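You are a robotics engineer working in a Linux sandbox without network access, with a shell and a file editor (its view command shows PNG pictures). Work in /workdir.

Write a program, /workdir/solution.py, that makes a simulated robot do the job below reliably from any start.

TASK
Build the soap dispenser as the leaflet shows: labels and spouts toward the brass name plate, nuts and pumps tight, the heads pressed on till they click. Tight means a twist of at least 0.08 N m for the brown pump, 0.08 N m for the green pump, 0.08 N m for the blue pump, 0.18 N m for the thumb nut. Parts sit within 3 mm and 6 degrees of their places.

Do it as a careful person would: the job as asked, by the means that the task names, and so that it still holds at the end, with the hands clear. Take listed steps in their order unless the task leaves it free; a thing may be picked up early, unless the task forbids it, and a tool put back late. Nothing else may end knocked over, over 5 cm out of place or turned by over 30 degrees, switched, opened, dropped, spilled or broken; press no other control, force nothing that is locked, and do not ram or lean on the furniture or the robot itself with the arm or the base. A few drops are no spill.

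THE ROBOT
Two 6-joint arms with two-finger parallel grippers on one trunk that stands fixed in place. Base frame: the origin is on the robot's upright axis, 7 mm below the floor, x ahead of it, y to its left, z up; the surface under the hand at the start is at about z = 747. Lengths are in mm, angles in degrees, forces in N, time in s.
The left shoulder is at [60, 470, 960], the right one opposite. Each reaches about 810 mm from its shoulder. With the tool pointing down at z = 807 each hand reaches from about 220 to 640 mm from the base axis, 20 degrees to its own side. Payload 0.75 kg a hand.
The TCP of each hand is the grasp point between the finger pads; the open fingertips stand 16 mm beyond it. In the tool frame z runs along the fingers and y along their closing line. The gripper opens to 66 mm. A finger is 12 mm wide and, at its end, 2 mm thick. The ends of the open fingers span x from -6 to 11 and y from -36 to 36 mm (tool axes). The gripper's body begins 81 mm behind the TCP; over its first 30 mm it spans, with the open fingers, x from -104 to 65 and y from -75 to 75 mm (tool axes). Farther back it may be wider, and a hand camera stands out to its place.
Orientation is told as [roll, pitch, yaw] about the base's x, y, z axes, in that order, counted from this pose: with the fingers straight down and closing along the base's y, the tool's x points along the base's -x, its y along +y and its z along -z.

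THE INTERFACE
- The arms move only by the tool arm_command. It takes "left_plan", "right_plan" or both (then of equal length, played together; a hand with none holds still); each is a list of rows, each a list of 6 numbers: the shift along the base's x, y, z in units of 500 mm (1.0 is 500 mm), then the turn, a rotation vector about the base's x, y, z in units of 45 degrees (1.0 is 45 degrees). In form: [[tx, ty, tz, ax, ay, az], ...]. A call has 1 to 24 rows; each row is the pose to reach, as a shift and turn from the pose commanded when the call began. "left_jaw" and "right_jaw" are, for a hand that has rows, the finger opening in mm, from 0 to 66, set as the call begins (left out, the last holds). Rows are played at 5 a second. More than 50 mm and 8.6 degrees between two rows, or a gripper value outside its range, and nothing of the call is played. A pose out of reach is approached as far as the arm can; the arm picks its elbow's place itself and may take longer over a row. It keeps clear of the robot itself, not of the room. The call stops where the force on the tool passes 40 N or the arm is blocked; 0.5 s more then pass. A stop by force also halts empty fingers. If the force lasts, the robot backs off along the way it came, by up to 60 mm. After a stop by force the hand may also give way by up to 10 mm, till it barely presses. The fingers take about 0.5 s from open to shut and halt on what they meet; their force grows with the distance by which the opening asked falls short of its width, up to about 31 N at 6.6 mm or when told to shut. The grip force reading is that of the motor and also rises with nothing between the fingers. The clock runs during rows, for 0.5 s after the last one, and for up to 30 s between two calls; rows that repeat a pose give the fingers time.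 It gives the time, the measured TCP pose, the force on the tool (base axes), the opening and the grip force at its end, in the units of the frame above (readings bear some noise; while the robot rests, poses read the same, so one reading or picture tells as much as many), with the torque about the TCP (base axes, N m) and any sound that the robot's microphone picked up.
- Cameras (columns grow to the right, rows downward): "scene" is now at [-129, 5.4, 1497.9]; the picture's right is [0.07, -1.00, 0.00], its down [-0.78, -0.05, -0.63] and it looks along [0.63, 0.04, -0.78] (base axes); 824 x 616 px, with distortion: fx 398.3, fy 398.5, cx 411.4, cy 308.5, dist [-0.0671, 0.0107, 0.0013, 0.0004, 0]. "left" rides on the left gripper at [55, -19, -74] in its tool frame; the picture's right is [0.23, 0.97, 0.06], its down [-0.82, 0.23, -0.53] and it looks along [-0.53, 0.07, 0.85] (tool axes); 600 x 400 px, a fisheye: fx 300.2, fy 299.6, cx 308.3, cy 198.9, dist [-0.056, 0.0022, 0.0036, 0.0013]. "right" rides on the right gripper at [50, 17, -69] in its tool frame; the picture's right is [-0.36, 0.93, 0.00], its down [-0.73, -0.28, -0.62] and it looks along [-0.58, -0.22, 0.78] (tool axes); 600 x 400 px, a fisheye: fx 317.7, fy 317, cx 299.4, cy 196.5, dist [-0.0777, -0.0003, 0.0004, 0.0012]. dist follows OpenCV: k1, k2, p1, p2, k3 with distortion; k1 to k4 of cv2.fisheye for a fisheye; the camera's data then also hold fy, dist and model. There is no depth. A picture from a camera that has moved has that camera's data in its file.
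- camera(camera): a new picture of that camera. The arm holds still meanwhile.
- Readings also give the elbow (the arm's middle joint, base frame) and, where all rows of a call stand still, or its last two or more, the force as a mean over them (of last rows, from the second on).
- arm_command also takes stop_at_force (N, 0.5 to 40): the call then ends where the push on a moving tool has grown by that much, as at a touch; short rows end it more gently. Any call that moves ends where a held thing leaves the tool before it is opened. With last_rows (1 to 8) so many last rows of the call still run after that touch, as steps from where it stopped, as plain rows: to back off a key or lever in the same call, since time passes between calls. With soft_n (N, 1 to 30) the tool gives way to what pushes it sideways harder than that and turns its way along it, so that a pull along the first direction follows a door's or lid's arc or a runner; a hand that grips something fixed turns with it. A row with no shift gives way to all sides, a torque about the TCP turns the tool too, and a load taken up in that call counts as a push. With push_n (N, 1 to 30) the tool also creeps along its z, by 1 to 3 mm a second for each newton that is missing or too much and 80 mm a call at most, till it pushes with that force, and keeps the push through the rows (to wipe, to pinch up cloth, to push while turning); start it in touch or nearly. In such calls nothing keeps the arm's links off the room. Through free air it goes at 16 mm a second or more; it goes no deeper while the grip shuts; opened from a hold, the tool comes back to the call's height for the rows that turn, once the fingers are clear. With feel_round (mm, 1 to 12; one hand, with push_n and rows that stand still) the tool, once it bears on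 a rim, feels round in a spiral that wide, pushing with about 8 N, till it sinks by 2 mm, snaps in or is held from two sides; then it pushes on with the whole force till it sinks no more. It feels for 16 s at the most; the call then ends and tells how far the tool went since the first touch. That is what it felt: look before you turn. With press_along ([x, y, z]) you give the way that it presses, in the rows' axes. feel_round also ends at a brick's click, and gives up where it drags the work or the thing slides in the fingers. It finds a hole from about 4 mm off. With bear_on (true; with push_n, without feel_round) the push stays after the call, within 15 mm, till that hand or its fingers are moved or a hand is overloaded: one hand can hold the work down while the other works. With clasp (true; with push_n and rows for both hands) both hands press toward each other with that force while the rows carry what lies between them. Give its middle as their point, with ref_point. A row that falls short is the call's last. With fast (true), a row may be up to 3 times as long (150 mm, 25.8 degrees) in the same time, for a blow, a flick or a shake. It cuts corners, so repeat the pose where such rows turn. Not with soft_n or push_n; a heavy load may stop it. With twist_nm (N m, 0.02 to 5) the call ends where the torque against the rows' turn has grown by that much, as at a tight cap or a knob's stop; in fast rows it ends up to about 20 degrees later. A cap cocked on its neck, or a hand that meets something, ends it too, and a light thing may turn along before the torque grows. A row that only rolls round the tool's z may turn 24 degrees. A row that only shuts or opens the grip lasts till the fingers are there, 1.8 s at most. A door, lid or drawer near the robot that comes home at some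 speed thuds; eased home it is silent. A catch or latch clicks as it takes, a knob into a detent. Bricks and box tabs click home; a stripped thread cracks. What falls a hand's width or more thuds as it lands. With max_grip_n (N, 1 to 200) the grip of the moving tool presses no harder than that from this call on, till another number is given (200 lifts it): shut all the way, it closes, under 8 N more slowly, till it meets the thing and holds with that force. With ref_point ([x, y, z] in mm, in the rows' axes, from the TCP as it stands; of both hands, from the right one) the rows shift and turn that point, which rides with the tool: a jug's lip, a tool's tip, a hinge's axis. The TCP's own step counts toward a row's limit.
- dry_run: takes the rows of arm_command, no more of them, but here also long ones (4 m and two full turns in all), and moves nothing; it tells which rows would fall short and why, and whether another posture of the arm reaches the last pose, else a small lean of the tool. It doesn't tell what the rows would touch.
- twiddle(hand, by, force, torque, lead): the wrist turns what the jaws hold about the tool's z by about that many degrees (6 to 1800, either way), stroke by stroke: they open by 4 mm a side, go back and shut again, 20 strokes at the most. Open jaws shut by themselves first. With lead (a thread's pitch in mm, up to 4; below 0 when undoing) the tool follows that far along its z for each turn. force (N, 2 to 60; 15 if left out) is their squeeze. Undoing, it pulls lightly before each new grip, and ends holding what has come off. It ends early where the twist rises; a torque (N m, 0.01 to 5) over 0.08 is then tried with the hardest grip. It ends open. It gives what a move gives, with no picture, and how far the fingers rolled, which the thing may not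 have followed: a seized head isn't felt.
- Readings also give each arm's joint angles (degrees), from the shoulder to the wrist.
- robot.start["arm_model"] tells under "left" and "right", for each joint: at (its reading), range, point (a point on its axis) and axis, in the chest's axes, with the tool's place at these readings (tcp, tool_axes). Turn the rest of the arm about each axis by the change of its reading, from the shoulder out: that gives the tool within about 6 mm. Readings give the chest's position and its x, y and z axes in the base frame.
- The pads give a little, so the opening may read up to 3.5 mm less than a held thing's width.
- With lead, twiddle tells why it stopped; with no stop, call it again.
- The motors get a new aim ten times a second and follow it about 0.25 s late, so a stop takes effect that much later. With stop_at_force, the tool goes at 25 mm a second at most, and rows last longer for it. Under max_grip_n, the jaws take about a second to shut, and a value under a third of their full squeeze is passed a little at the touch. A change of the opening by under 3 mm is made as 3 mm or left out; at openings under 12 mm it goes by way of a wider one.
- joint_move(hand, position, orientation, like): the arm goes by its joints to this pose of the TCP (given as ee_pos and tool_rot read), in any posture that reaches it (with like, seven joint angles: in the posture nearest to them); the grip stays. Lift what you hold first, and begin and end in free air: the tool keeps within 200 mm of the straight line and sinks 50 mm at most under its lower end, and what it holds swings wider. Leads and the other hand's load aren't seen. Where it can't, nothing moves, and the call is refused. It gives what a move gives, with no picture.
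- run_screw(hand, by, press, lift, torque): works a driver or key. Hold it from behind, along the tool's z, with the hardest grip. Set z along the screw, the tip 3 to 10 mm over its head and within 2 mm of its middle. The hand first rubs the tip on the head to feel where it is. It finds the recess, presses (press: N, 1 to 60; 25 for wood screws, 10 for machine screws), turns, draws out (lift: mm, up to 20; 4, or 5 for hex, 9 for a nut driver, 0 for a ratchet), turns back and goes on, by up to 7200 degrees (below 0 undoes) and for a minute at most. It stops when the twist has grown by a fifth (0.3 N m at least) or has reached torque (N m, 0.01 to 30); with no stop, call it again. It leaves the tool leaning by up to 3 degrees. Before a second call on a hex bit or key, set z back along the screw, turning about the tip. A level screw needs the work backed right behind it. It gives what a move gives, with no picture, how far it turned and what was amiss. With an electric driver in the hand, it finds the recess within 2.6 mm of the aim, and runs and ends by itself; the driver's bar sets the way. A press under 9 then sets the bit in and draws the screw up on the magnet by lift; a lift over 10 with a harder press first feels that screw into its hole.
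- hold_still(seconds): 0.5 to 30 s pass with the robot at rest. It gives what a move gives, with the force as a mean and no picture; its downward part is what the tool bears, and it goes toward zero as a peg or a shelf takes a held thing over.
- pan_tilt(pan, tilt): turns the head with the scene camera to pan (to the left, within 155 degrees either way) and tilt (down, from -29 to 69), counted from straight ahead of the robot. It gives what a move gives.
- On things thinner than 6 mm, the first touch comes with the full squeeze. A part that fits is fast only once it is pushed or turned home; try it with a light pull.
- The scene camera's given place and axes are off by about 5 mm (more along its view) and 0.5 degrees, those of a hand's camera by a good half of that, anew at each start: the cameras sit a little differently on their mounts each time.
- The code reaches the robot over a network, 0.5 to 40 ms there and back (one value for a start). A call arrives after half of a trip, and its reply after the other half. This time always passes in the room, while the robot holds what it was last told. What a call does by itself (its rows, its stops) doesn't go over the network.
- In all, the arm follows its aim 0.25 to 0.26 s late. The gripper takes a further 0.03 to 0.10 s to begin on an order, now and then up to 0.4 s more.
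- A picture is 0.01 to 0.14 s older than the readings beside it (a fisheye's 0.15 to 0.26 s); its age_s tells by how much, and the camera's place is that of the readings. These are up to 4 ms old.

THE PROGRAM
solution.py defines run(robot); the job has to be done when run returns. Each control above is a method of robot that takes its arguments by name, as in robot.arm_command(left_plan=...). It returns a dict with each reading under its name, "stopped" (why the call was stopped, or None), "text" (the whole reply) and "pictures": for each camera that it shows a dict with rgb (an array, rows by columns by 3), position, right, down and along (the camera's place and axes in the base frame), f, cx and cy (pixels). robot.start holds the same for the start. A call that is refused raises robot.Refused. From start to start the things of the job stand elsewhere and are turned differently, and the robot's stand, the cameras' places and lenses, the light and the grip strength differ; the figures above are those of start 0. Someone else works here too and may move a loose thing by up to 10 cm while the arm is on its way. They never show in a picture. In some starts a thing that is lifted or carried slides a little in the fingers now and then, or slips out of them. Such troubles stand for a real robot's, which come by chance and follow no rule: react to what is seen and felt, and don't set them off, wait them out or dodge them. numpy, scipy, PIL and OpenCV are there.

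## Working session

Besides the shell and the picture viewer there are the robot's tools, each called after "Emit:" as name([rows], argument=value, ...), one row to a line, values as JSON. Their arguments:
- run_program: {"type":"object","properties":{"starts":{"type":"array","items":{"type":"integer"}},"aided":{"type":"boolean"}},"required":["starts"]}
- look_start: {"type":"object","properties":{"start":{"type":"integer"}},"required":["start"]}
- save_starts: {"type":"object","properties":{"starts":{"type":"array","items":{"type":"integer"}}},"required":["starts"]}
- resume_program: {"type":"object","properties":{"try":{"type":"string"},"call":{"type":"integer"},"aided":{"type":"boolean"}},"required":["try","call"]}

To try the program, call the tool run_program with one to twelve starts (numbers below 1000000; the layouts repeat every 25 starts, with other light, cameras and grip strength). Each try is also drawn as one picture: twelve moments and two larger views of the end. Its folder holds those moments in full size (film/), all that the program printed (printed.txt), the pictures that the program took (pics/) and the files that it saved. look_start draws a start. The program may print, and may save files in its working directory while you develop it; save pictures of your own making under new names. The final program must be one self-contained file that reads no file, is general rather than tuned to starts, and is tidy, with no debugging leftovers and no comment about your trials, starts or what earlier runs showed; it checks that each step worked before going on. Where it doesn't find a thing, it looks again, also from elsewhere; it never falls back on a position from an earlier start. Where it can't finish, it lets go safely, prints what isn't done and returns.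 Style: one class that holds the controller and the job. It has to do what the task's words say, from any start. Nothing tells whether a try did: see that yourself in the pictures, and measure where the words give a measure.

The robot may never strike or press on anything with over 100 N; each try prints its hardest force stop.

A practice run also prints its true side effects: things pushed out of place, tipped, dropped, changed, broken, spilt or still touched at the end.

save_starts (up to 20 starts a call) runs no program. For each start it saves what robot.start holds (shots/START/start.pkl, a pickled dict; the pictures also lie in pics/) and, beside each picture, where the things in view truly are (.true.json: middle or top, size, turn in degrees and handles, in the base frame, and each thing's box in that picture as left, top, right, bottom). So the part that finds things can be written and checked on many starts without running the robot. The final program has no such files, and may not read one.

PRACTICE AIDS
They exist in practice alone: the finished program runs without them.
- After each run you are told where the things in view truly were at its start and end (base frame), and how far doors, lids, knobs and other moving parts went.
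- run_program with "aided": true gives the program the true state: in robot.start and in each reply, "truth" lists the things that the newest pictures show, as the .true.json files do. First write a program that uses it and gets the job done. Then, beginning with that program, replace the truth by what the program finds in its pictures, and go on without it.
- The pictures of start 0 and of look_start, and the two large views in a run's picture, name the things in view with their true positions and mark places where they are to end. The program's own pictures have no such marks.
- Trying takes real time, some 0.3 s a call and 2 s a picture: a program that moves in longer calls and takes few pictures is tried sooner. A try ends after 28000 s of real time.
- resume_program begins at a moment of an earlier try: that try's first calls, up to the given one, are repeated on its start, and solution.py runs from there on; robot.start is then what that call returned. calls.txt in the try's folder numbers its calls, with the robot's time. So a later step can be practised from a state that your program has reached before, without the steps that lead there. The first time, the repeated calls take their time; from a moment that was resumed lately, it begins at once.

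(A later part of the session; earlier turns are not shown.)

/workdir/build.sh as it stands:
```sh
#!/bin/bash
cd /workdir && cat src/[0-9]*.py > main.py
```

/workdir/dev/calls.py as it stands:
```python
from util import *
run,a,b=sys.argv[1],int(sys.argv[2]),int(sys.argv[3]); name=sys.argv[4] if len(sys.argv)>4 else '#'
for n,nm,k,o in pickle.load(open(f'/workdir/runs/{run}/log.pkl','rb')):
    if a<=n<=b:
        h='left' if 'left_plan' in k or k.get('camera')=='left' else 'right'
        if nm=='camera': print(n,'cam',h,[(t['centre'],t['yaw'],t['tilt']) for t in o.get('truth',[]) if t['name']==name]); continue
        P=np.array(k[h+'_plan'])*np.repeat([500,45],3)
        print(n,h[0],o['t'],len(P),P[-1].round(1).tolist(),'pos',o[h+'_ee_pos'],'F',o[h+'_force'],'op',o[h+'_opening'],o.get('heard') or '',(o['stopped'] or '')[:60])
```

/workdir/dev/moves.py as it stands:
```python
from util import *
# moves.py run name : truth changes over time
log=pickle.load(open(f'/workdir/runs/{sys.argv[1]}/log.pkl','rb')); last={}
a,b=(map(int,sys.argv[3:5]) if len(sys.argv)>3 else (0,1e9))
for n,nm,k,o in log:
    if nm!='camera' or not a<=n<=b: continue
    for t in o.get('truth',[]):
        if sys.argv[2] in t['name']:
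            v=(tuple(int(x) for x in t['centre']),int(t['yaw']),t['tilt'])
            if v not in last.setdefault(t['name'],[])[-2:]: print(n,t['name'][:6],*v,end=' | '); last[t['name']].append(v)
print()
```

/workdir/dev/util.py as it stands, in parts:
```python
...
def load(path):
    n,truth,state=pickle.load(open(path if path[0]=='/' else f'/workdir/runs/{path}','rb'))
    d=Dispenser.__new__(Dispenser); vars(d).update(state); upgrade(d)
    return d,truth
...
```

```bash
cd /workdir && cat src/80*
```

```text
    # Bringing the base within reach. The hands have to come straight down on it.

    def stretch(self, poses):
        """The longest span from shoulder to wrist that the work takes, for each pose of the base."""
        wrists = carry(poses, np.r_[grid(POCKETS, [0], [230]), grid(POSTS, [0], [190])] + Z * HAND)
        return np.min([length(wrists - arm.root.pose[:3, 3]) for arm in self.arms], 0).max(-1)

    def dragged(self, handle, step):
        """The poses that the base trails through when a point on its long axis is pulled."""
        track = [self.base.pose @ shift(X * handle)]
        for _ in range(6):
            swerve = np.cross(track[-1][:3, 0] * handle, step) / (handle ** 2 + GYRATION ** 2)
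            track.append(nudge(track[-1], np.r_[step, np.degrees(swerve)] / 6))
        return track @ shift(-X * handle)

    def in_way(self, thing, track):
        gaps = clearance(FINISHED, carry(invert(track), hull(thing, thing.pose)[:, :3])).min(-1)
        return gaps.min() < min(16, gaps[0] - 3)

    def hindrance(self, thing, solids):
        """The cost of taking a thing past these solids and the room's own."""
        return self.access(thing, np.r_[self.obstacles(*self.things[1:]), solids])

    def stuck(self):
        """The parts that can't be cleared away while the base stands where it does."""
        return [self.bar] + [part for part in self.loose_parts()
                             if self.hindrance(part, self.solids(self.base, 3)) > 9]

    def choose_drag(self):
        """The easiest drag of the base to where it leaves room for everything else."""
        drags = grid(range(-300, 301, 15), range(-300, 301, 15), [0], (0, *POSTS))
        fixed, stuck = self.obstacles(self.base, *self.loose_parts())[1:], self.stuck()
        corners, top, best = hull(self.base, ROOM)[:, :3], self.table_edge(), Record(cost=np.inf)
        wanted = [thing for thing in stuck if self.hindrance(thing, self.deck) < 15]
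        for *step, handle in drags[np.argsort(length(drags[:, :3]))]:
            track = self.dragged(handle, step)
            stretch, points = self.stretch(track[-1]), carry(track, corners)
            cost = any(step) + length(step) / 100 + max(stretch - 575, 0) / 12
            if cost >= best.cost or stretch > (588 if any(step) else 594):
                continue
            room = clearance(fixed, points).min(-1)
            overhang = np.mean(clearance(top, points) > CELL / 2, -1)
            if (room.min() < min(14, room[0] - 3) or overhang[-1] > max(overhang[0], 0.25)
                    or any(self.in_way(thing, track) for thing in stuck + [self.stand])):
                continue
            cost += any(step) * (3 * np.exp(-room[-1] / 20) + 6 * overhang[-1])
            cost += sum(self.in_way(part, track) for part in self.loose_parts())
            if cost < best.cost:
                cost += sum(min(self.onward(part, part.pose[None], track[-1]).min(), 8) * weight
                            for part, weight in zip(self.parts, (0.08, 0.08, 0.08, 0.5)))
            if cost < best.cost and all(self.hindrance(thing, placed(FINISHED, track[-1], 3)) < 15
                                        for thing in wanted):
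                best = Record(handle=handle, step=np.array(step), track=track, cost=cost)
        if best.cost == np.inf:
            raise RuntimeError("there is no place within reach for the base")
        return best

    def clear_way(self, track):
        """Moves the parts that the base would run into, or that it or the stand would wall in."""
        walls = np.r_[placed(FINISHED, self.site, 3), placed(self.stand.shape.solids, self.home, 3)]
        self.reserved = [placed(FINISHED, pose) for pose in track] + [placed(FINISHED, self.site, 15)]
        for part in without(self.loose_parts(), self.stuck()):
            if self.in_way(part, track) or self.hindrance(part, walls) > 5:
                self.set_aside(part)
        self.restore_stand()

    def slide(self, drag):
        """Drags the base, which is too heavy to lift, a stretch toward its site."""
        base, step = self.base, drag.step / np.ceil(length(drag.step) / 100)
        goal = self.dragged(drag.handle, step)[-1]
        grips = [grip for grip in base.grips if abs(grip.pose[0, 3] - drag.handle) < 55]
        move = self.plan(base, goal[None], grips)
        if move:
            self.pull(base, move)
        elif blocker := self.blocker(altered(base, grips=grips), ()):
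            self.set_aside(blocker, base)
        else:
            raise RuntimeError("no hand gets at the base")

    def place_base(self):
        for _ in range(10):
            self.read_mark(self.base)
            drag = self.choose_drag()
            self.site = drag.track[-1]
            self.note("site", drag.handle, drag.step, drag.cost, self.stretch(self.base.pose))
            self.clear_way(drag.track)
            if not drag.step.any():
                return
            self.slide(drag)
        raise RuntimeError("the base doesn't come within reach")

    # Mounting a part

    def target(self, thing, height=0):
        """The pose this high over a part's seat, in line with the part that carries it."""
        seat = thing.seat.copy()
        if thing.support:
            level = seat[2, 3] - thing.support.seat[2, 3]
            seat[:2, 3] = carry(thing.support.pose, Z * level)[:2]
        return self.base.pose @ shift(Z * height) @ seat

    def miss(self, thing, tip=ROOM):
        return gap(self.pose(thing) @ tip, self.target(thing) @ tip)

    def fetch(self, thing):
        """Brings a part over its seat, by way of other spots if no single grip can do that."""
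        for _ in range(5):
            if not self.read_mark(self.base):
                raise LookupError("the name plate can't be made out")
            sure = self.read_mark(thing)
            self.site = self.base.pose
            move = sure and self.plan_mount(thing)
            if move:
                arm, thing.seat = move.arm, invert(self.site) @ move.goal
                self.pick(thing, move)
                over = self.holding(arm, self.target(thing, thing.fitting.rise))
                self.check_hold(arm)
                self.travel(arm, self.solve(arm, over))
                self.confirm(arm, self.base, self.site)
                return arm
            self.set_aside(thing)
        raise RuntimeError(f"no grip brings the {thing.name} to its place")

    def check_hold(self, arm):
        thing = arm.load
        stray = gap(invert(thing.pose) @ shift(11 * Z), arm.grip.pose @ shift(11 * Z))
        if length(stray * (1, 1, 0.6, 0.5, 0.5, 0.2)) > thing.fitting.slip or not thing.trust:
            self.note("stray", stray)
            raise RuntimeError(f"the {thing.name} has slid in the fingers")

    def line_up(self, arm, gate, offset):
        """Brings the load down to a gate in shrinking steps, looking after each one."""
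        def goal(height):
            return self.holding(arm, shift(offset) @ self.target(thing, gate.entry + height))
        thing = arm.load
        if self.miss(thing)[2] > gate.entry + 20:
            self.settle(arm, goal(20), 3, 10)
        for _ in range(9):
            self.look(arm)
            self.check_hold(arm)
            *sideways, height = self.miss(thing, gate.tip)[:3] - offset - Z * gate.entry
            self.note("line", np.r_[sideways, height], self.miss(thing)[3:])
            if height < -3 or (height < 5.5 and length(sideways) < gate.tolerance):
                return
            if height < 4:
                self.trim(arm, goal(height), thing.pose @ gate.tip)
            else:
                self.glide(arm, goal(max(0.55 * height, 2.5)), 3)

    def lower(self, arm, height, offset=0 * Z):
        goal = self.holding(arm, shift(offset) @ self.target(arm.load, height))
        return self.play(arm, self.line(arm, goal, 2))

    def sink(self, arm, gate, offset):
        """Lowers the load into a gate, and tells whether it went in.

        A head takes a light push. A nut hardly sinks, but its thread may seize it with a jerk.
        """
        thing = arm.load
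        stopped = self.lower(arm, gate.entry - gate.depth, offset)
        if thing.kind == "head":
            self.press(arm, thing, (12, 15))
        if thing.fast or (thing.kind == "nut" and stopped):
            return True
        self.look(arm)
        miss = self.miss(thing, gate.tip)
        self.note("sunk", miss, self.reading[f"{arm.name}_force"])
        if thing.kind == "nut" and length(miss[:2]) < 1.6:
            return miss[2] < gate.entry + 2
        return (miss[2] < gate.entry - gate.depth / 2 and length(miss[:2]) < 3 + 2 * gate.tolerance
                and length(miss[3:5]) < 9)

    def press(self, arm, thing, forces):
        """Pushes a head down ever harder till it clicks. Tells whether it gave way instead."""
        clicks, joints, start = self.clicks, arm.joints, self.tool(arm)
        for force in forces:
            self.push(arm, joints, force)
            self.note("push", force, self.reading[f"{arm.name}_force"], self.tool(arm)[:3, 3])
            thing.fast, gone = self.clicks > clicks, length(gap(self.tool(arm), start)[:3]) > 11
            if thing.fast or gone:
                break
        self.push(arm, arm.joints, 0)
        return gone and not thing.fast

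    def draw_back(self, arm, gate):
        """Lifts the load out of a gate, and tells whether it came. A caught nut or head doesn't."""
        before = self.tool(arm)
        self.play(arm, self.line(arm, shift(11 * Z) @ before, 3))
        self.note("pulled", gap(self.tool(arm), before), self.reading[f"{arm.name}_force"])
        if gate.depth < 5 and length(gap(self.tool(arm), before)[:3] * (0.7, 0.7, 1)) < 3.5:
            self.push(arm, arm.joints, 0)
            return False
        self.glide(arm, self.holding(arm, self.target(arm.load, gate.entry + 15)), 4)
        return True

    def mount(self, thing):
        """Puts a part on its seat. Further tries vary the aim where the camera is least sure."""
        arm = self.fetch(thing)
        away = unit(gap(self.pose(thing), self.tool(arm) @ arm.camera.pose)[:3] * (1, 1, 0))
        for gate in thing.fitting.gates:
            for distance in (0, 0, 1.2, -1.2, 2.4, -2.4):
                offset = distance * (away + self.random.normal(0, 0.3) * np.cross(Z, away))
                self.line_up(arm, gate, offset)
                if self.sink(arm, gate, offset) or not self.draw_back(arm, gate):
                    break
            else:
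                raise RuntimeError(f"the {thing.name} won't go in")
        if gate.depth > 5:
            self.lower(arm, thing.fitting.rest)
        elif thing.kind == "head" and not thing.fast and self.press(arm, thing, (16, 20, 24)):
            raise RuntimeError(f"the {thing.name} has slid off its stem")
        self.leave(arm)

    def leave(self, arm, doubt=1):
        """Lets go of a part in its place."""
        thing = arm.load
        rest = invert(self.base.pose) @ self.target(thing, thing.fitting.rest * (not thing.fast))
        self.jolt(1)
        self.release(arm, rest, doubt * np.array([1, 1, 1, 0.5, 0.5, 5]), self.base)

    # Fastening a part

    def over(self, arm, thing, level):
        """The tool pose, at its present roll, with the pads on a part's axis at this level."""
        axis = self.target(thing) @ shift(Z * (level + 11))
        axis[:2, 3] = carry(self.pose(thing), 8 * Z)[:2]
        return axis @ turn(Z, heading((invert(axis) @ self.tool(arm))[:3, 1]) - 90) @ DOWN

    def come_over(self, thing, jaw):
        """Brings the handier arm upright over a mounted part."""
        tool = self.target(thing, 75) @ DOWN
        postures = [np.r_[self.solve(arm, tool)[:5], 0] for arm in self.arms]
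        choice = np.argmin(strain(np.array(postures)) + [arm.parked / 2 for arm in self.arms])
        arm, joints = self.arms[choice], postures[choice]
        arm.grip, joints[5] = thing.grips[0], arm.joints[5]
        self.travel(arm, joints, jaw)
        self.confirm(arm, thing, self.pose(thing))
        return arm

    def twist(self, arm):
        return -np.dot(self.reading[f"{arm.name}_wrist_torque"], self.read_tool(arm.name)[:3, 2])

    def torque_up(self, arm, torque):
        """Turns on in small steps, well past the torque or till the part begins to roll out of
        the fingers, and tells the highest twist."""
        twists, opening = [0], max(self.opening(arm), arm.grip.width - 2.5)
        while (len(twists) < 22 and arm.joints[5] < 172 and self.opening(arm) > opening - 1
               and np.mean(twists[-2:]) < torque + 0.11):
            self.roll(arm, arm.joints[5] + arm.lag[5] + 1.5, 2)
            twists.append(self.twist(arm))
        self.note("twists", (1000 * np.array(twists)).astype(int), arm.joints[5])
        self.jolt(2)
        return np.convolve(twists, (0.5, 0.5)).max()

    def tighten(self, thing):
        """Screws a nut or pump down stroke by stroke, till it is tight.

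        Once it is snug, it is taken nearer the middle of the pads, off the wrist's axis.
        """
        fitting, arm = thing.fitting, self.come_over(thing, thing.grips[0].jaw)
        height, twist = np.clip(self.miss(thing)[2], 0, fitting.rest), 0
        self.settle(arm, self.over(arm, thing, height + 28), 2)
        for _ in range(int(1.5 * fitting.rest / fitting.pitch) + 3):
            self.roll(arm, -STROKE)
            self.confirm(arm, thing, self.pose(thing))
            height = np.clip(self.miss(thing)[2], 0, fitting.rest)
            aside = shift(-2.5 * X * (twist > 0.12))
            self.settle(arm, self.over(arm, thing, height + 8.5) @ aside, 1, 4)
            self.shut(arm, thing)
            self.push(arm, arm.joints, 4)
            start = arm.joints[5]
            stopped = twist > 0.12 or self.roll(arm, STROKE, 14, fitting.pitch, twist_nm=0.1)
            self.note("stroke", height, arm.joints[5], stopped, self.miss(thing), self.opening(arm))
            sunk = min(height, fitting.pitch * (arm.joints[5] - start) / 360)
            thing.pose = shift(-Z * sunk) @ thing.pose
            self.loosen(thing, (0.3, 0.3, 0.6 * fitting.pitch, 0, 0, 0))
            self.jolt(0.5)
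            twist = self.torque_up(arm, fitting.torque) if stopped else 0
            thing.fast = twist > fitting.torque + 0.07
            if thing.fast:
                return self.let_go(arm)
            self.jaw(arm, arm.grip.jaw)
        raise RuntimeError(f"the {thing.name} doesn't come tight")

    def press_home(self, thing):
        """Presses a stiff head on with the shut fingertips."""
        arm = self.come_over(thing, 30)
        for level in (55, 45):
            self.settle(arm, self.over(arm, thing, level) @ shift(-3.6 * X), 1, 5)
            self.look(arm)
        self.jaw(arm, 6)
        self.play(arm, self.line(arm, self.over(arm, thing, 30) @ shift(-3.6 * X), 2))
        if self.press(arm, thing, range(12, 41, 4)):
            self.lose(thing)
        self.loosen(thing, (0.5, 0.5, 8, 1, 1, 2))
        self.jolt(2)
        self.retreat(arm)
        self.let_go(arm)
        if not thing.fast:
            raise RuntimeError(f"the {thing.name} didn't click")

    def straighten(self, thing):
        """Turns a head on its stem till the spout points toward the name plate."""
        arm = self.come_over(thing, thing.grips[0].jaw)
        askew = heading((invert(self.pose(thing)) @ self.tool(arm))[:3, 1])
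        self.roll(arm, (arm.joints[5] + askew + 90) % 180 - 90)
        for level in (45, 30):
            self.settle(arm, self.over(arm, thing, level), 2)
            self.confirm(arm, thing, self.pose(thing))
        self.settle(arm, self.over(arm, thing, 9), 1, 4)
        self.shut(arm, thing)
        start = arm.joints[5]
        self.roll(arm, np.clip(start + self.miss(thing)[5], -STROKE, STROKE), 5)
        thing.pose = thing.pose @ turn(Z, start - arm.joints[5])
        self.loosen(thing, self.freedom(thing))
        self.let_go(arm)

    def present(self, thing):
        """Whether a mounted part is still there. One that didn't show is looked at anew."""
        fits = [thing.fit]
        while len(fits) < 5 and thing.fit <= GOOD_FIT:
            self.examine(thing)
            fits.append(thing.fit)
        thing.trust = max(thing.trust, *fits) if max(fits) > POOR_FIT + 0.1 else 0
        return thing.trust > 0

    def seated(self, thing):
        distance, angle = departure(thing, self.pose(thing), self.target(thing, 1))
        self.note("seated", thing, self.miss(thing), int(100 * thing.fit), int(100 * thing.trust))
        return distance < 3 + thing.fast and angle < 6

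    def install(self, thing):
        self.find(self.base)
        if self.stretch(self.base.pose) > 599:
            self.place_base()
        if thing.mounted and not self.present(thing):
            self.lose(thing)
        in_place = self.engaged if thing.fitting.rest else self.seated
        if not thing.mounted or not (thing.fast or in_place(thing)):
            self.mount(thing)
        if thing.fitting.pitch and not thing.fast:
            self.tighten(thing)
        elif thing.kind == "head" and not thing.fast:
            self.press_home(thing)
        for _ in range(3):
            if thing.kind == "head" and self.present(thing) and abs(self.miss(thing)[5]) > 2.5:
                self.straighten(thing)
        thing.done = self.present(thing) and self.seated(thing)
        if not thing.done:
            self.loosen(thing, 2 * self.freedom(thing))
            self.examine(thing)
            thing.done = self.present(thing) and self.seated(thing)
        if not thing.done and not (thing.fast and thing.trust):
            raise RuntimeError(f"the {thing.name} doesn't sit in its place")

    # The job

    def lose(self, thing):
        """Takes a thing to have fallen, and to lie somewhere below where it was."""
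        place = shift(self.pose(thing)[:3, 3] * (1, 1, 0))
        self.assume(thing, self.table.pose @ place @ thing.rests[0], (30, 30, 1, 1, 1, 15),
                    under=self.table)
        thing.trust, thing.upset, thing.fast = 0, 1, False
        thing.votes[:] = 0

    def engaged(self, thing):
        """Whether a part is down on its seat, where a thread may have caught it."""
        miss = self.miss(thing)
        return thing.fitting and length(miss[:2]) < 5 and miss[2] < thing.fitting.rest + 4

    def recover(self):
        """Gets the hands free and clear after a mishap."""
        for arm in self.arms:
            if arm.grip and (arm.load or not arm.parked):
                thing = arm.load
                self.push(arm, arm.joints, 0)
                self.jolt(3)
                empty = self.opening(arm) < 4.5
                if thing and empty and length(self.miss(thing)[:2]) > 12:
                    self.lose(thing)
                    arm.load = None
                elif thing and (empty or self.engaged(thing)):
                    self.leave(arm, 3)
                if not arm.load:
                    self.jaw(arm, arm.grip.jaw)
                self.retreat(arm)
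                self.look(arm)
                if arm.load:
                    self.put_down(arm.load)

    def attempt(self, step, *arguments):
        """Does a step, starting it afresh after a mishap, and tells whether it worked."""
        for self.mishaps in range(9):
            try:
                if self.mishaps:
                    self.recover()
                step(*arguments)
                return True
            except (RuntimeError, LookupError, ValueError, self.robot.Refused) as trouble:
                print(f"Trouble: {trouble}")
                self.note("trouble")
        return False

    def build(self):
        if (self.home is not None or self.attempt(self.survey)) and (
                any(part.mounted for part in self.parts) or self.attempt(self.place_base)):
            for part in self.parts:
                if part.done:
                    continue
                self.note("begin", part)
                if not self.attempt(self.install, part):
                    break
        for step in (self.recover, self.overview, self.restore_stand, self.overview):
            self.attempt(step)
        missing = [part.name for part in self.parts if not part.done]
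        print("Not done: " + ", ".join(missing) if missing else "The dispenser is built.")


def run(robot):
    Dispenser(robot).build()
```

```bash
cd /workdir && cat dev/wrap.py ex/common.py ex/job.py; ls ex dev; cat drop.sh dry.sh sm lq pt
```

```text
# ---- development wrapper (not part of the final program)
import sys, pickle, time, os, traceback
sys.path.insert(0, '/workdir/dev')
np.set_printoptions(precision=1, suppress=True, linewidth=200)


class Counter:
    def __init__(s, robot, n=0):
        s.r, s.n, s.start, s.Refused, s.truth, s.log = robot, n, robot.start, robot.Refused, {}, []
        s.keep(robot.start)

    def keep(s, o):
        s.seen = o.get('truth', [])
        for t in s.seen:
            key = t['name']
            if 'nut' in key:
                old = [k for k in s.truth if 'nut' in k]
                old.sort(key=lambda k: length(np.subtract(s.truth[k]['centre'], t['centre'])))
                key = 'nut%d' % len(old) if not old or (len(old) < 2 and length(np.subtract(s.truth[old[0]]['centre'], t['centre'])) > 20) else old[0]
            s.truth[key] = t

    def __getattr__(s, name):
        if name.startswith('__'): raise AttributeError(name)
        def f(**k):
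            o = getattr(s.r, name)(**k); s.n += 1; s.keep(o)
            s.log.append((s.n, name, {a: b for a, b in k.items()}, {a: b for a, b in o.items() if a != 'pictures'}))
            if o.get('stopped'): print(f'[{s.n}] {name} stopped:', o['stopped'])
            snd = [l for l in o.get('text', '').split('\n') if 'sound' in l or 'heard' in l]
            if snd: print(f'[{s.n}]', *snd)
            return o
        return f


class Dev(Dispenser):
    def say(s, *a):
        print(f'[{s.robot.n}]', *[np.round(x, 1) if isinstance(x, (float, np.floating)) else x for x in a])

    def note(s, w, *a):
        import util
        if w == 'look':
            v = a[0]; nm = v.arm.name if v.arm else 'scene'
            os.makedirs('o', exist_ok=True)
            cv2.imwrite(f'o/{s.robot.n:04d}.jpg', util.overlay(s, v, 1.5), [cv2.IMWRITE_JPEG_QUALITY, 85])
            pickle.dump((s.robot.n, nm, v.pose, {t.name: s.pose(t) for t in s.known()}, [(s.tool(a), s.opening(a)) for a in s.arms], (v.arm.camera if v.arm else s.scene).tint, s.deck_contrast), open('looks.pkl', 'ab'))
            s.say(nm, ' '.join(f"{util.short(t)}{'?' * (not t.trust)}{t.fit * 100:.0f}" for t in s.known() if t.fit or not t.trust))
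        elif w == 'seek':
            if a[2] > .4: s.say('  seek', a[0].name, a[1][:3, 3].round(), (100 * np.array(a[2:])).astype(int))
        elif w == 'begin':
            s.say('BEGIN', a[0].name, 't', s.reading['t']); s.save(util.short(a[0])[:-1])
        elif w == 'trouble':
            s.troubles = getattr(s, 'troubles', 0) + 1; assert s.troubles < 14 and s.reading['t'] < 3300
            s.say('TROUBLE', ' < '.join(f.name for f in traceback.extract_tb(sys.exc_info()[2])[:0:-1])); s.save(f'trouble{s.robot.n}')
        elif w == 'jump':
            s.say('  jump', a[0].name, np.array(a[2:]))
        else:
            s.say(w, *[x.name if hasattr(x, 'name') else x for x in a])
            t = a[0] if w == 'seated' else ([x.load for x in s.arms if x.load] + [None])[0] if w in ('sunk', 'pressed', 'line') else None
            if t and s.robot.truth: s.say('   truly', s.truly(t))

    def report(s):
        import util
        m, med, E = util.compare(s, list(s.robot.truth.values()))
        s.say('errors', m, 'median', med, ' '.join(f'{util.short(t)}{e}' for t, e in E if abs(e).max() > 2.5))

    def truly(s, t):
        import util
        T = list(s.robot.truth.values()); B = util.true_pose([u for u in T if 'base' in u['name']][0])
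        B[:3, :3] = s.base.pose[:3, :3] if length(gap(B, s.base.pose)[3:]) < 1.5 else B[:3, :3]
        c = [u for u in T + s.robot.seen if util.kind_of(u['name']) == t.kind and util.colour_of(u['name']) in (None, t.paint)]
        u = min(c, key=lambda u: length(util.true_pose(u)[:3, 3] - s.pose(t)[:3, 3]))
        g = gap(invert(B) @ util.true_pose(u), t.seat); m = {'nut': 1e-9, 'pump': 1e-9, 'bar': 180}.get(t.kind, 360)
        return np.r_[g[:3], u['tilt'], (g[5] + m / 2) % m - m / 2]

    def verdict(s):
        import util
        E = [(t, s.truly(t)) for t in s.parts if t.mounted]
        s.say('VERDICT', sum(t.done for t in s.parts), 'done', 'worst', np.max([[length(e[:3]), length(e[3:])] for t, e in E] + [[0, 0]], 0), ' '.join(f'{util.short(t)}{e}' for t, e in E if length(e[:3]) > 2.2 or length(e[3:]) > 3.5))

    def save(s, name):
        r, s.robot = s.robot, None
        rd, s.reading = s.reading, {k: v for k, v in s.reading.items() if k not in ('pictures', 'truth')}
        pickle.dump((r.n, r.truth, vars(s)), open(f'{name}.pkl', 'wb'))
        s.robot, s.reading = r, rd
        s.say('checkpoint', name)


def run(robot):
    t0 = time.time(); out, sys.stdout = sys.stdout, open('dev.txt', 'w', buffering=1)
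    if RESUME:
        n, truth, state = pickle.load(open(RESUME, 'rb'))
        d = Dev.__new__(Dev); vars(d).update(state); d.robot = Counter(robot, n); d.robot.truth = truth
        import util; util.upgrade(d)
    else:
        d = Dev(Counter(robot)); pickle.dump(robot.start, open('start.pkl', 'wb'))
    try:
        experiment(d)
    except Exception:
        traceback.print_exc(file=sys.stdout); d.save('crash')
    pickle.dump(d.robot.log, open('log.pkl', 'wb'))
    print('calls', d.robot.n, 'real', round(time.time() - t0), 'sim', d.reading['t'], 'cpu', round(time.process_time())); sys.stdout = out
def tr(d,name):
    return [(t['centre'],t['yaw'],t['tilt']) for t in d.robot.seen if t['name']==name]
def state(d,a,txt=''):
    r=d.reading; d.say(txt,'t',r['t'],'F',r[a.name+'_force'],'T',r[a.name+'_wrist_torque'],'open',r[a.name+'_opening'])
def extra(d):
    d.say([l for l in d.reading['text'].split('\n') if not l.startswith(('left','right','chest','head','t:'))])
def experiment(d):
    d.build()
    if d.robot.truth: d.verdict()
dev:
__pycache__
ba.py
ba_g.py
calls.py
cams.pkl
col.pkl
col.py
col2.py
col3.pkl
col3.py
col4.py
col5.py
col6.pkl
col6.py
col7.py
col8.py
dims.py
drop.py
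dry.py
ed.py
ff.py
fin.json
fin_out.json
fit.py
fr.py
geo.py
kin.py
kin2.py
models.py
moves.py
nuts.pkl
par.json
plot.py
rob.py
shotcams.pkl
t1.py
t10.py
t11.py
t12.py
t13.py
t14.py
t15.py
t15b.py
t16.py
t17.py
t18.py
t19.py
t2.py
t20.py
t21.py
t22.py
t23.py
t24.py
t25.py
t26.py
t27.py
t28.py
t29.py
t3.py
t30.py
t31.py
t32.py
t33.py
t34.py
t35.py
t36.py
t37.py
t38.py
t39.py
t4.py
t40.py
t41.py
t42.py
t43.py
t44.py
t45.py
t46.py
t47.py
t5.py
t6.py
t7.py
t8.py
t9.py
util.py
wrap.py

ex:
common.py
e1.py
e10.py
e11.py
e12.py
e13.py
e2.py
e3.py
e4.py
e5.py
e6.py
e7.py
e8.py
e9.py
job.py
roll.py
survey.py
turn.py
#!/bin/bash
cd /workdir; ./build.sh; export OMP_NUM_THREADS=1 OPENBLAS_NUM_THREADS=1; cd dev
python drop.py $1 $2 $(seq 0 2 ${3:-24}) > /tmp/a.txt 2>&1 &  python drop.py $1 $2 $(seq 1 2 ${3:-24}) > /tmp/b.txt 2>&1; wait; cat /tmp/a.txt /tmp/b.txt | sort -n > /tmp/$1.txt
awk '{k=$3" "$4; n[k]++; if(/FAIL/) f[k]++} END{for(k in n) print k, f[k]+0"/"n[k]}' /tmp/$1.txt | sort
#!/bin/bash
cd /workdir; ./build.sh; export OMP_NUM_THREADS=1 OPENBLAS_NUM_THREADS=1
python dev/dry.py ${1:-0} $(seq 0 2 24) > /tmp/a.txt 2>&1 &  python dev/dry.py ${1:-0} $(seq 1 2 24) > /tmp/b.txt 2>&1; wait; cat /tmp/a.txt /tmp/b.txt | sort -n > /tmp/dry.txt
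#!/bin/bash
# sm run : verdicts and troubles
for d in $(ls -d runs/$1_start* | sort -V); do r=$(basename $d); echo "== $r $(grep VERDICT $d/dev.txt | tr -s ' ' | cut -c1-150) $(grep -c Traceback $d/dev.txt)"; grep -A1 '^Trouble' $d/dev.txt | grep -v '^--' | paste - - | sed -E 's/Trouble: (.*)\t(\[[0-9]+\]) TROUBLE (.*)/\2 \1 | \3/; s/; the commanded pose is now the measured one//; s/ < /</g' | uniq -c -f1 | tr -s ' ' | cut -c1-170; done
#!/bin/bash
./lg "$@" | grep -v -e ' seek ' -e checkpoint | grep -v -E '^\[[0-9]+\] (left|right|scene)'
#!/bin/bash
# pt run 'part' : the log of a part
./lq $1 | awk -v p="BEGIN $2" 'index($0,"BEGIN"){on=index($0,p)} on'
```

```bash
cd /workdir && cat dev/util.py dev/t36.py; cat /tmp/drop.txt | grep FAIL | head -40
```

```text
import sys; sys.path.insert(0,'/workdir')
from main import *
import pickle,json,os,glob,time
np.set_printoptions(precision=2,suppress=True,linewidth=200)
def rtool(o,h):
    T=shift(o[h+'_ee_pos']); T[:3,:3]=Rotation.from_euler('xyz',o[h+'_tool_rot'],degrees=True).as_matrix(); return T@DOWN
def kind_of(n):
    for k,v in [('base','base'),('bottle','bottle'),('lock','bar'),('nut','nut'),('head','head'),('stand','stand'),('pump','pump'),('rest','rest'),('leaflet','leaflet')]:
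        if k in n: return v
def colour_of(n): return {'brown':BROWN,'green':GREEN,'blue':BLUE}.get(n.split()[0])
def true_pose(t,yaw=None):
    k=kind_of(t['name']); c=np.array(t['centre']); z=c[2]-t['size'][2]/2; yaw=t['yaw'] if yaw is None else yaw
    if k=='pump' and t['tilt']>45: return shift(c)@turn(Z,yaw)@turn(Y,90)@shift(Z*31)
    if k=='pump': return shift(c+Z*31)
    return shift([c[0],c[1],z])@turn(Z,yaw)@shift(Y*11.5*(k=='head'))
def shot_truth(i):
    out={}
    for c in ['scene','left','right']:
        for t in json.load(open(f'/workdir/shots/{i}/pics/000_{c}.true.json'))['things']:
            if kind_of(t['name']): out[(t['name'],tuple(t['centre']))]=t
    return list(out.values())
def shape_of(t):
    k=kind_of(t['name']); c=colour_of(t['name'])
    return dict(base=make_base,bar=make_bar,stand=make_stand,nut=make_nut,bottle=lambda:make_bottle(c),pump=lambda:make_pump(c),head=lambda:make_head(c),leaflet=make_leaflet)[k]()
PAL=np.array([(150,190,210),(255,255,255),(255,0,255),(110,80,80),(0,0,0),(0,255,255),(0,140,255),(0,0,180),(0,180,0),(255,60,0)],np.uint8)
def paintmap(v):
    im=PAL[np.where(v.paints[TABLE]>0,0,v.paints.argmax(0))]; im[(v.paints[BROWN]>0)&(v.paints[WOOD]>0)]=(80,80,255); im[v.paints.max(0)<=0]=(128,128,128); return im
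def overlay(d,v,S=1.5,gamma=.75):
    im=cv2.resize((255*(v.image[...,::-1]/255)**gamma).astype(np.uint8),None,fx=S,fy=S,interpolation=cv2.INTER_CUBIC)
    for t in d.known():
        P=d.pose(t); b=visible(v,t.shape,P,d.screens(v,t))
        if not len(b.edges): continue
        uv=trace(v,b.edges,P)[1]
        for p in uv: cv2.circle(im,tuple(((p+.5)*S*16-8).astype(int)),12,(0,0,255) if not t.trust else (0,255,255),-1,cv2.LINE_AA,4)
        cv2.putText(im,f'{t.fit:.2f}',tuple((uv.min(0)*S).astype(int)),0,.4,(255,0,255))
    return im
def compare(d,truth,shiftz=True):
    out=[]; E=[]
    for t in d.things:
        c=[u for u in truth if kind_of(u['name'])==t.kind and (t.kind=='nut' or colour_of(u['name']) in(None,t.paint))]
        if not c: continue
        if not t.found: out.append(f'{t.name}:MISSING'); continue
        P=d.pose(t); c.sort(key=lambda u:length(np.array(u['centre'])-P[:3,3])); u=c[0]
        if t.kind=='pump': e=np.r_[carry(P,-31*Z)-u['centre'],0]
        elif t.kind=='leaflet': e=np.r_[carry(P,[0,96.5,132.5])-u['centre'],(heading(P[:3,0])-u['yaw']+180)%360-180]
        else:
            g=gap(P,true_pose(u)); m={'nut':1e-9,'bar':180,'stand':180}.get(t.kind,360); e=np.r_[g[:3],(g[5]+m/2)%m-m/2]
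        E.append((t,e))
    med=np.median([e[:3] for t,e in E],0) if E else 0
    return out,med,[(t,e-np.r_[med,0]) for t,e in E]
def short(t):
    w=t.name.split(); return {'brown':'r','green':'g','blue':'b','first':'1','second':'2'}.get(w[0],'')+{'bottle':'B','pump':'P','head':'H','nut':'N','leaflet':'lf','base':'base','stand':'st','bar':'bar'}[w[-1]]+':'
def upgrade(d):
    new=Dispenser(Record(start=pickle.load(open('/workdir/shots/0/start.pkl','rb'))))
    for a,b in zip(d.frames+d.arms,new.frames+new.arms):
        for k,v in vars(b).items():
            if k not in vars(a) or k in('grips','shape','fitting','places','rests','twins'): setattr(a,k,v)
        if hasattr(a,'votes') and len(a.votes)!=len(a.twins): a.votes=b.votes
    for k,v in vars(new).items(): vars(d).setdefault(k,v)
    if d.deck_contrast is None: d.deck_contrast=np.array([-0.059,0.189,-0.971])
    d.parts=d.bottles+[d.bar]+d.nuts+d.pumps+d.heads
    for b,p,h in zip(d.bottles,d.pumps,d.heads): p.support,h.support=b,p
    if d.home is None and d.ceiling==70:
        d.home=d.stand.pose; d.fixtures=np.r_[d.fixtures,placed(BAR_REST,d.bar.pose)]
        for t in d.things: t.trust=t.trust or .7
def load(path):
    n,truth,state=pickle.load(open(path if path[0]=='/' else f'/workdir/runs/{path}','rb'))
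    d=Dispenser.__new__(Dispenser); vars(d).update(state); upgrade(d)
    return d,truth
def topmap(d,path='/workdir/v/a.png',extra=(),S=.8):
    W,H=int(1500*S),int(900*S); im=np.full((H,W,3),255,np.uint8)
    px=lambda p:(int((750-p[1])*S),int((900-p[0])*S))
    for c,b in zip(d.cells,d.bare): cv2.circle(im,px(c),int(7*S),(200,235,245) if b>.3 else (200,200,200) if b<-.3 else (245,245,245),-1)
    for a in d.arms: cv2.circle(im,px(a.shoulder[:3,3]),int(555*S),(0,200,0)); cv2.circle(im,px(a.shoulder[:3,3]),8,(0,0,0),-1); cv2.circle(im,px(d.tool(a)[:3,3]),6,(0,0,255),2)
    for t in d.known():
        P=d.pose(t); sk=t.shape.skin; pts=carry(P,sk[:,:3])
        for i in np.argsort(pts[:,2]): cv2.circle(im,px(pts[i]),2,[int(v) for v in PAL[int(sk[i,7])]*.9],-1)
        cv2.putText(im,short(t),px(P[:3,3]),0,.4,(0,0,0))
    for p in extra: cv2.circle(im,px(p),2,(0,0,255),-1)
    cv2.imwrite(path,im)
def picture(f):
    p=json.load(open(f[:-3]+'json')); p['rgb']=cv2.imread(f)[...,::-1].copy(); return p
class Replay:
    """serves the logged replies and pictures of a run"""
    def __init__(s,run):
        s.log=pickle.load(open(f'/workdir/runs/{run}/log.pkl','rb')); s.pics=sorted(f for f in glob.glob(f'/workdir/runs/{run}/pics/*.png') if '/000_' not in f)
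        s.pics.sort(key=lambda f:int(os.path.basename(f).split('_')[0]))
        k=sum(l[1]=='camera' for l in s.log); s.pics=s.pics[-k:]
        n=int(run.split('start')[1]); f=f'/workdir/runs/{run}/start.pkl'
        s.start=pickle.load(open(f if os.path.exists(f) else f'/workdir/shots/{n}/start.pkl','rb')); s.i=s.j=0
    def __getattr__(s,name):
        def f(**k):
            n,nm,kk,o=s.log[s.i]; s.i+=1
            if nm=='camera': o=dict(o,pictures={kk['camera']:picture(s.pics[s.j])}); s.j+=1
            return o
        return f
def replay(run,cls=Dispenser,d=None,upto=1e9):
    r=Replay(run)
    if d is None: d=cls(r)
    d.robot=r
    while r.i<len(r.log) and r.log[r.i][0]<=upto:
        n,nm,k,o=r.log[r.i]; r.n=n
        if nm=='camera': d.look({a.name:a for a in d.arms}.get(k['camera']))
        else: d.call(nm)
    return d
def looks(run):
    """{call: loader} for every look of a run"""
    f=open(f'/workdir/runs/{run}/looks.pkl','rb'); L=[]
    while f.peek(1): L.append(pickle.load(f))
    pics=sorted(glob.glob(f'/workdir/runs/{run}/pics/*.png'),key=lambda f:int(os.path.basename(f).split('_')[0]))[-len(L):]
    def get(l,p):
        v=make_view(picture(p)); v.pose=l[2]; appraise(v,l[5],l[6] if len(l)>6 else np.array([-0.059,0.189,-0.971])); v.things=l[3]; v.tools=l[4]; v.cam=l[1]
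        v.solids={n:placed(shape_of(dict(name=n)).solids,P,.7) for n,P in l[3].items()}
        for i,(T,o) in enumerate(l[4]): v.solids[i]=placed(join(*[moved(b,shift(Y*s*o/2)) for s,b in FINGERS.items()]).solids,T,.7)
        v.screens=lambda name:np.concatenate([s for n,s in v.solids.items() if n!=name])
        return v
    return {l[0]:(lambda l=l,p=p:get(l,p)) for l,p in zip(L,pics)}
def surveyed(i):
    d,truth=load(sorted(glob.glob(f'/workdir/runs/*_start{i}/survey.pkl'))[-1])
    for t in d.things: t.trust=.7
    for a in d.arms: vars(a).setdefault('stiction',np.ones(6))
    return d
from util import *
for r in sys.argv[1:]:
    log=pickle.load(open(f'/workdir/runs/{r}/log.pkl','rb')); K=[l[0] for l in log if l[1]=='camera']
    d=replay(r,upto=K[12]); T={}
    for l in log[:K[12]]:
        for t in l[3].get('truth',[]): T[(t['name'],tuple(np.round(np.array(t['centre'])/20)))]=t
    m,med,E=compare(d,list(T.values()))
    print(r,m,med,' '.join(f'{short(t)}{e}' for t,e in E if abs(e).max()>3.5),' '.join(f'{short(t)}{t.trust:.2f}' for t in d.things if t.trust<.65),flush=True)
1 lock bar 0 [525.  65.] 0 FAIL 10 cpu 21 bar:l16.7 bar:l17.5 bar:l16.7 bar:l17.4 bar:l16.6 no grip brings the lock bar to its place bar:l17.6 bar:l17.0 bar:l17.4
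3 blue bottle 1 [406.  -2.] 68 FAIL 0 cpu 8 the green pump can't be moved the green pump can't be moved
3 blue pump 0 [608. 290.] -178 FAIL 0 cpu 16 the blue pump can't be moved the blue pump can't be moved
3 lock bar 0 [393. 212.] 0 FAIL 10 cpu 22 bar:l8.8 bar:l9.5 bar:l9.0 bar:l9.3 bar:l9.0 no grip brings the lock bar to its place bar:l11.2 bar:l9.0 bar:l9.9 bar:l9
4 lock bar 0 [564. 154.] 0 FAIL 0 cpu 18 the lock bar can't be moved the lock bar can't be moved
5 blue head 3 [281.  56.] -151 FAIL 0 cpu 8 the blue head can't be moved the blue head can't be moved
5 green head 1 [254. -58.] 2 FAIL 0 cpu 8 the green head can't be moved the green head can't be moved
6 first nut 1 [562. 118.] -101 FAIL 0 cpu 8 the first nut can't be moved the first nut can't be moved
6 lock bar 0 [544. -77.] 0 FAIL 10 cpu 19 bar:r18.9 bar:l15.5 bar:l13.3 bar:l15.1 bar:l13.3 no grip brings the lock bar to its place bar:l15.7 bar:l14.0 bar:l15.4
7 blue head 3 [543. -80.] -167 FAIL 0 cpu 7 the blue head can't be moved the blue head can't be moved
7 brown head 3 [391.  49.] -35 FAIL 10 cpu 41 rH:l5.3 rH:r2.6 rH:r1.5 rH:r1.4 rH:r1.4 no grip brings the brown head to its place rH:r1.5 rH:r1.4 rH:r1.4 rH:r1.5 rH:r1
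7 second nut 1 [ 590. -141.] 7 FAIL 0 cpu 7 the second nut can't be moved the second nut can't be moved
8 brown pump 0 [607.  58.] 157 FAIL 0 cpu 10 the brown pump can't be moved the brown pump can't be moved
8 lock bar 0 [567. -15.] 0 FAIL 10 cpu 11 bar:r16.0 bar:r11.8 bar:r18.6 bar:r17.4 bar:r19.0 no grip brings the lock bar to its place bar:r26.1 bar:r20.8 bar:r15.7
11 blue head 3 [ 458. -330.] -168 FAIL 10 cpu 32 bH:r4.9 bH:r3.5 bH:r4.4 bH:r5.2 bH:r2.7 no grip brings the blue head to its place bH:r5.2 bH:r4.1 bH:r4.0 bH:r4.2 bH:r3.
12 brown bottle 1 [658. 198.] 97 FAIL 0 cpu 12 the brown bottle can't be moved the brown bottle can't be moved
12 lock bar 0 [509. -32.] 0 FAIL 10 cpu 7 bar:r9.5 bar:r10.1 bar:r8.5 bar:r19.2 bar:r12.2 no grip brings the lock bar to its place bar:r12.2 bar:r7.6 bar:r19.3 ba
13 green bottle 1 [539. -46.] -28 FAIL 10 cpu 19 gB:l18.3 gB:l19.2 gB:l18.2 gB:l19.1 gB:l18.1 no grip brings the green bottle to its place gB:l19.5 gB:l18.3 gB:l19.0 gB:
```

```bash
cd /workdir && ./build.sh && cd dev && export OMP_NUM_THREADS=1 OPENBLAS_NUM_THREADS=1; (python t36.py 043_start50 043_start51 043_start54 043_start59 043_start62 043_start63 > /tmp/a.txt 2>&1 & python t36.py 043_start64 043_start65 043_start68 043_start69 043_start71 043_start73 > /tmp/b.txt 2>&1; wait); cat /tmp/a.txt /tmp/b.txt; cat drop.py dry.py
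```

```text
043_start50 [] [ 2.21  1.96 -4.05] rB:[ -0.88   1.17   0.03 -90.48] 
043_start51 [] [ 0.6   0.45 -2.66] lf:[ 4.63  0.36  0.36 -0.39] st:0.63 gP:0.57 rH:0.63 gH:0.65 bH:0.65
043_start54 [] [ 2.75  0.16 -1.7 ] lf:[3.64 0.43 1.04 0.37] bH:0.63
043_start59 [] [ 4.12  2.08 -1.76] lf:[11.94 -4.83 -1.41 -2.61] bar:[11.66 62.74  0.42 -0.2 ] bar:0.64
043_start62 [] [ 1.4  1.6 -2.3] lf:[ 4.11  0.03  1.18 -0.15] bB:[ -1.16   1.38   0.   -90.65] rH:0.59 gH:0.64
043_start63 [] [ 1.11  1.62 -3.9 ] lf:[ 3.62  4.02  0.52 -0.57] rB:[ -0.72   1.29  -0.24 -89.5 ] rH:0.64 gH:0.64
043_start64 [] [ 5.02  5.81 -2.58] lf:[ 7.62 10.68  0.41  0.16] 
043_start65 [] [-1.48 -1.27 -4.83] lf:[ 4.43 -0.18  0.85 -0.13] bar:[ 0.97  3.79  0.89 -0.25] rB:[ 3.73  1.57  0.01 -3.74] st:0.64 rP:0.64 2N:0.56
043_start68 [] [ 1.41 -0.79 -3.02] lf:[5.51 1.23 1.68 0.15] gB:[  3.27   2.34  -0.26 -11.71] bB:[ -1.07   2.56   0.03 -89.62] gH:0.62 2N:0.64
043_start69 [] [-1.24 -0.29 -2.48] lf:[3.64 1.94 0.63 0.11] rB:[ -0.18   0.15   0.2  -90.31] gH:0.65
043_start71 [] [2.46 2.28 0.46] lf:[ 5.76 -0.46 -0.15 -1.03] rB:[ -2.56   2.06   0.31 -89.55] gB:[ -0.84   4.78   0.15 172.74] bB:[ -3.7    1.37   0.11 -90.07] 
043_start73 [] [-2.6   3.76 -4.09] lf:[ 2.24  3.54 -0.04  0.77] gB:[-7.91  1.23  0.09  0.84] bB:[-4.91  2.5   0.09  1.71] bP:[ 0.7  -3.98 -0.36  0.  ] 
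from dry import *
import io,contextlib,copy
# drop.py mode kinds layouts.. : can a part be mounted from a random place and rest?
mode,kinds=sys.argv[1],sys.argv[2].split(',')
for i in map(int,sys.argv[3:]):
    f=f'/tmp/states{i}.pkl'
    if not os.path.exists(f):
        d=surveyed(i); d.__class__=Dry; d.out=[]; d.looks=d.rows=d.moves=0; d.robot=Record(Refused=KeyError); S={}
        for t in [d.base]+d.bottles: t.votes[0]+=1000
        d.attempt(d.place_base)
        for p in d.parts: S[p.name]=pickle.dumps(vars(d)); d.attempt(d.install,p)
        pickle.dump(S,open(f,'wb'))
    S=pickle.load(open(f,'rb'))
    for j,name in enumerate(S):
        if kind_of(name) not in kinds: continue
        d=Dry.__new__(Dry); vars(d).update(pickle.loads(S[name])); upgrade(d); d.out=[]; d.moves=0; rnd=np.random.default_rng(100*i+j)
        t=[t for t in d.parts if t.name==name][0]; others=d.obstacles(t)[1:]; edge=d.table_edge()
        for _ in range(999):
            k=rnd.integers(len(t.rests)) if mode=='drop' else 0
            if mode=='drop': P=d.table.pose@shift((d.base.pose[:3,3]+rnd.normal(0,110,3))*(1,1,0))@turn(Z,rnd.uniform(0,360))@t.rests[k]
            else: P=nudge(t.pose,np.r_[turn(Z,rnd.uniform(0,360))[:3,0]*rnd.uniform(30,100),0,0,rnd.uniform(-30,30)])
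            pts=hull(t,P)[:,:3]
            if clearance(others,pts).min()>1 and clearance(edge,pts).max()<0 and pts[:,0].min()>170: break
        t.pose=P; t0=time.time()
        with contextlib.redirect_stdout(io.StringIO()):
            for d.mishaps in range(2):
                try: d.install(t); break
                except (RuntimeError,ValueError) as e: d.out.append(str(e))
        print(i,name,k,P[:2,3].round(),int(heading(P[:3,2])),'OK' if t.done else 'FAIL',d.moves,f'cpu {time.time()-t0:.0f}',' '.join(d.out)[:120],flush=True)
from util import *
import traceback
class Dry(Dispenser):
    def note(s,w,*a):
        if w=='move': s.out.append(f"{short(a[0])}{a[1].name[0]}{a[2]:.1f}"); s.moves+=1
        if w=='site': s.out.append(f'site{a[0]:.0f}{a[1][:2].astype(int)}{a[2]:.1f}')
        if w=='trouble': s.out.append('TROUBLE('+str(sys.exc_info()[1])+')')
    def look(s,arm=None):
        s.looks+=1
        for t in s.things: t.fit=t.trust=.8
    def play(s,arm,path,jaw=None,force=None,**o):
        arm.joints=np.array(path[-1]); s.rows+=len(path)+3.5
        if force is not None and force.any(): s.clicks+=1
        if jaw is not None: s.reading[arm.name+'_opening']=jaw
        return False
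    def roll(s,arm,angle,*a,**o): arm.joints=np.r_[arm.joints[:5],min(angle,160)]; return True
    def jaw(s,arm,o): s.reading[arm.name+'_opening']=o or arm.grip.width-1
    def twist(s,arm): return .4
    def seated(s,t): return True
if __name__=='__main__':
  import io,contextlib
  for i in map(int,sys.argv[2:]):
    d=surveyed(i); d.__class__=Dry; d.out=[]; d.looks=d.rows=d.moves=0; d.robot=Record(Refused=KeyError); d.random=np.random.default_rng(int(sys.argv[1])); t0=time.time()
    for t in [d.base]+d.bottles: t.votes[0]+=1000
    with contextlib.redirect_stdout(io.StringIO()):
        try: d.build()
        except Exception: d.out.append(traceback.format_exc())
    print(i,'OK' if all(t.done for t in d.parts) else 'FAIL',f'cpu {time.time()-t0:.0f} moves {d.moves} rows {d.rows:.0f}',' '.join(d.out)[:420],flush=True)
    topmap(d,f'/tmp/top{i}.png')
```

```bash
cd /workdir && ./lg 043_start51 60 100 | cut -c1-220; python dev/calls.py 043_start51 72 84
```

```text
[61] right lf:78 base:38 st:39 rH:67 bH:69 1N:68 2N:87
[61] move pump stand right 6.4 [ 500. -405. 742.4] 48 27.0 [ 0. 0. 70.]
[64] right base:48 st:70 rP:61 gP:68 bP:80 rH:73 1N:79
[68] right base:36 st:71 rP:49 gP:69 bP:72 1N:75
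[75] gripped pump stand 47.9 [ 1.14 -1.17 1.53 0.03 0.02 0.1 ]
[79] right base:58 st:80 rP:51 gP:84 bP:80 1N:79
[80] arm_command stopped: stopped in row 5 (right hand): the force on the tool passed its limit at 40 N (the readings are from after the stop)
Trouble: the right arm was stopped: stopped in row 5 (right hand): the force on the tool passed its limit at 40 N (the readings are from after the stop)
[80] TROUBLE swing < follow_route < travel < relay < set_aside < set_aside < clear_way < place_base
[80] checkpoint trouble80
[82] right st:81 rP:64 gP:68
[84] right base:64 st:82 gP:61 rH:69
[93] right base:68 st:71 gP:61 bP:84 rH:68
[93] site 0.0 [-120. -45. 0.] 2.4 663.7
[93] move green pump right 6.6 [ 500. -270. 758.32] 32 27.0 [ 0. 0. 70.]
[96] right lf:80 gP:67 rH:61 2N:87
[100] right lf:88 gP:62 rH:66
72 r 148.0 2 [-0.4, 1.8, 4.0, 0.3, -0.1, 0.4] pos [617.6, -234.8, 859.8] F [5.6, 0.9, -4.5] op 61.9  
73 r 148.9 2 [1.9, -2.9, 1.3, 0.0, -0.2, -0.2] pos [618.1, -234.6, 862.5] F [2.1, 1.0, -4.2] op 61.9  
74 r 149.8 2 [0.3, -1.9, -3.9, -0.3, 0.0, -0.3] pos [619.7, -237.3, 862.2] F [11.6, 3.4, -2.4] op 61.9  
75 r 151.2 3 [0.0, 0.0, 0.0, 0.0, 0.0, 0.0] pos [620.4, -237.7, 862.3] F [18.4, 4.7, -0.4] op 47.9  
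76 r 152.1 2 [0.0, 0.2, 13.0, 0.1, -0.3, 0.3] pos [618.0, -238.4, 864.7] F [8.8, 1.6, -6.1] op 47.9  
77 r 153.8 6 [-0.8, -0.0, 50.8, 0.2, -0.9, 0.3] pos [620.6, -237.8, 914.8] F [14.8, 4.6, -4.6] op 47.9  
78 r 155.0 3 [-1.6, -0.4, -2.8, -0.5, 1.9, 0.1] pos [620.7, -237.8, 934.1] F [-19.8, -3.8, -5.7] op 47.9  
79 cam right []
80 r 157.1 11 [-71.3, -95.3, 63.6, -7.9, -6.6, 39.8] pos [596.1, -246.3, 957.8] F [-11.6, -3.8, -6.1] op 47.9  stopped in row 5 (right hand): the force on the tool passed 
81 r 158.5 4 [1.4, 0.3, 15.4, 0.4, -1.8, -0.0] pos [600.0, -244.7, 967.0] F [15.9, 3.7, 0.3] op 47.9  
82 cam right []
83 r 163.0 16 [-27.0, -196.0, -27.3, 0.4, -2.4, -77.2] pos [569.1, -437.9, 940.4] F [11.5, -0.3, -3.8] op 47.9  
84 cam right []
```

```bash
cd /workdir && ls runs/043_start51 | head -30; cat runs/043_start51/printed.txt | tail -5; python - <<'E'
import pickle
L=pickle.load(open('runs/043_start51/log.pkl','rb'))
for l in L[75:82]: print(l[0], l[3]['right_joint angles'], l[3]['right_force'])
E
python dev/moves.py 043_start51 'leaflet' 60 100; ./lg 043_start63 1020 1060 | cut -c1-200
```

```text
1N.pkl
2N.pkl
bB.pkl
bH.pkl
bP.pkl
bar.pkl
calls.txt
dev.txt
film
film.png
gB.pkl
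gH.pkl
gP.pkl
log.pkl
looks.pkl
o
pics
printed.txt
rB.pkl
rH.pkl
rP.pkl
solution.py
start.pkl
trouble460.pkl
trouble80.pkl
76 [13.4, 55.4, 0.0, 42.6, 29.4, 77.5, 99.1] [8.8, 1.6, -6.1]
77 [13.4, 54.1, 0.0, 35.6, 28.8, 84.2, 102.4] [14.8, 4.6, -4.6]
78 [13.4, 54.2, 0.0, 31.7, 28.6, 87.3, 103.9] [-19.8, -3.8, -5.7]
64 leafle (837, 152, 878) -80 0 | 
[1021] right st:56 bH:61
[1021] move blue head right 8.3 [418.99 95.1 892.19] 25 36.0 [ 0. 0. 70.]
[1023] right base:51 rB:73 bH:78
[1026] right base:44 bH:78
[1028] gripped blue head 24.1 [-1.12 0.08 0.22 0.01 -0.33 -0.1 ]
[1032] jump blue head [91.48 0.19 3.08 -2.03 9.84 0.17 -8.36]
[1032] right base:52 rB:76 bH:83
[1032] stray [ 0.14 -0.66 3.93 -7.5 4.53 8.09]
Trouble: the blue head has slid in the fingers
[1032] TROUBLE check_hold < fetch < mount < install
[1032] checkpoint trouble1032
[1034] right base:51 rB:76 bH:84
[1036] right bH:85
[1044] right bH:72
[1044] move blue head left 4.8 [418.96 94.66 892.18] 25 36.0 [ 0. 0. 70.]
[1050] left lf:89 base:54 st:62 bH:52
[1052] left st:59 bH:61
[1055] gripped blue head 23.8 [ 0.27 0.61 -0.55 0.07 0.06 -0. ]
[1059] left lf:90 st:64 bH:81Traceback (most recent call last):
  File "<stdin>", line 3, in <module>
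KeyError: 'right_joint angles'
```

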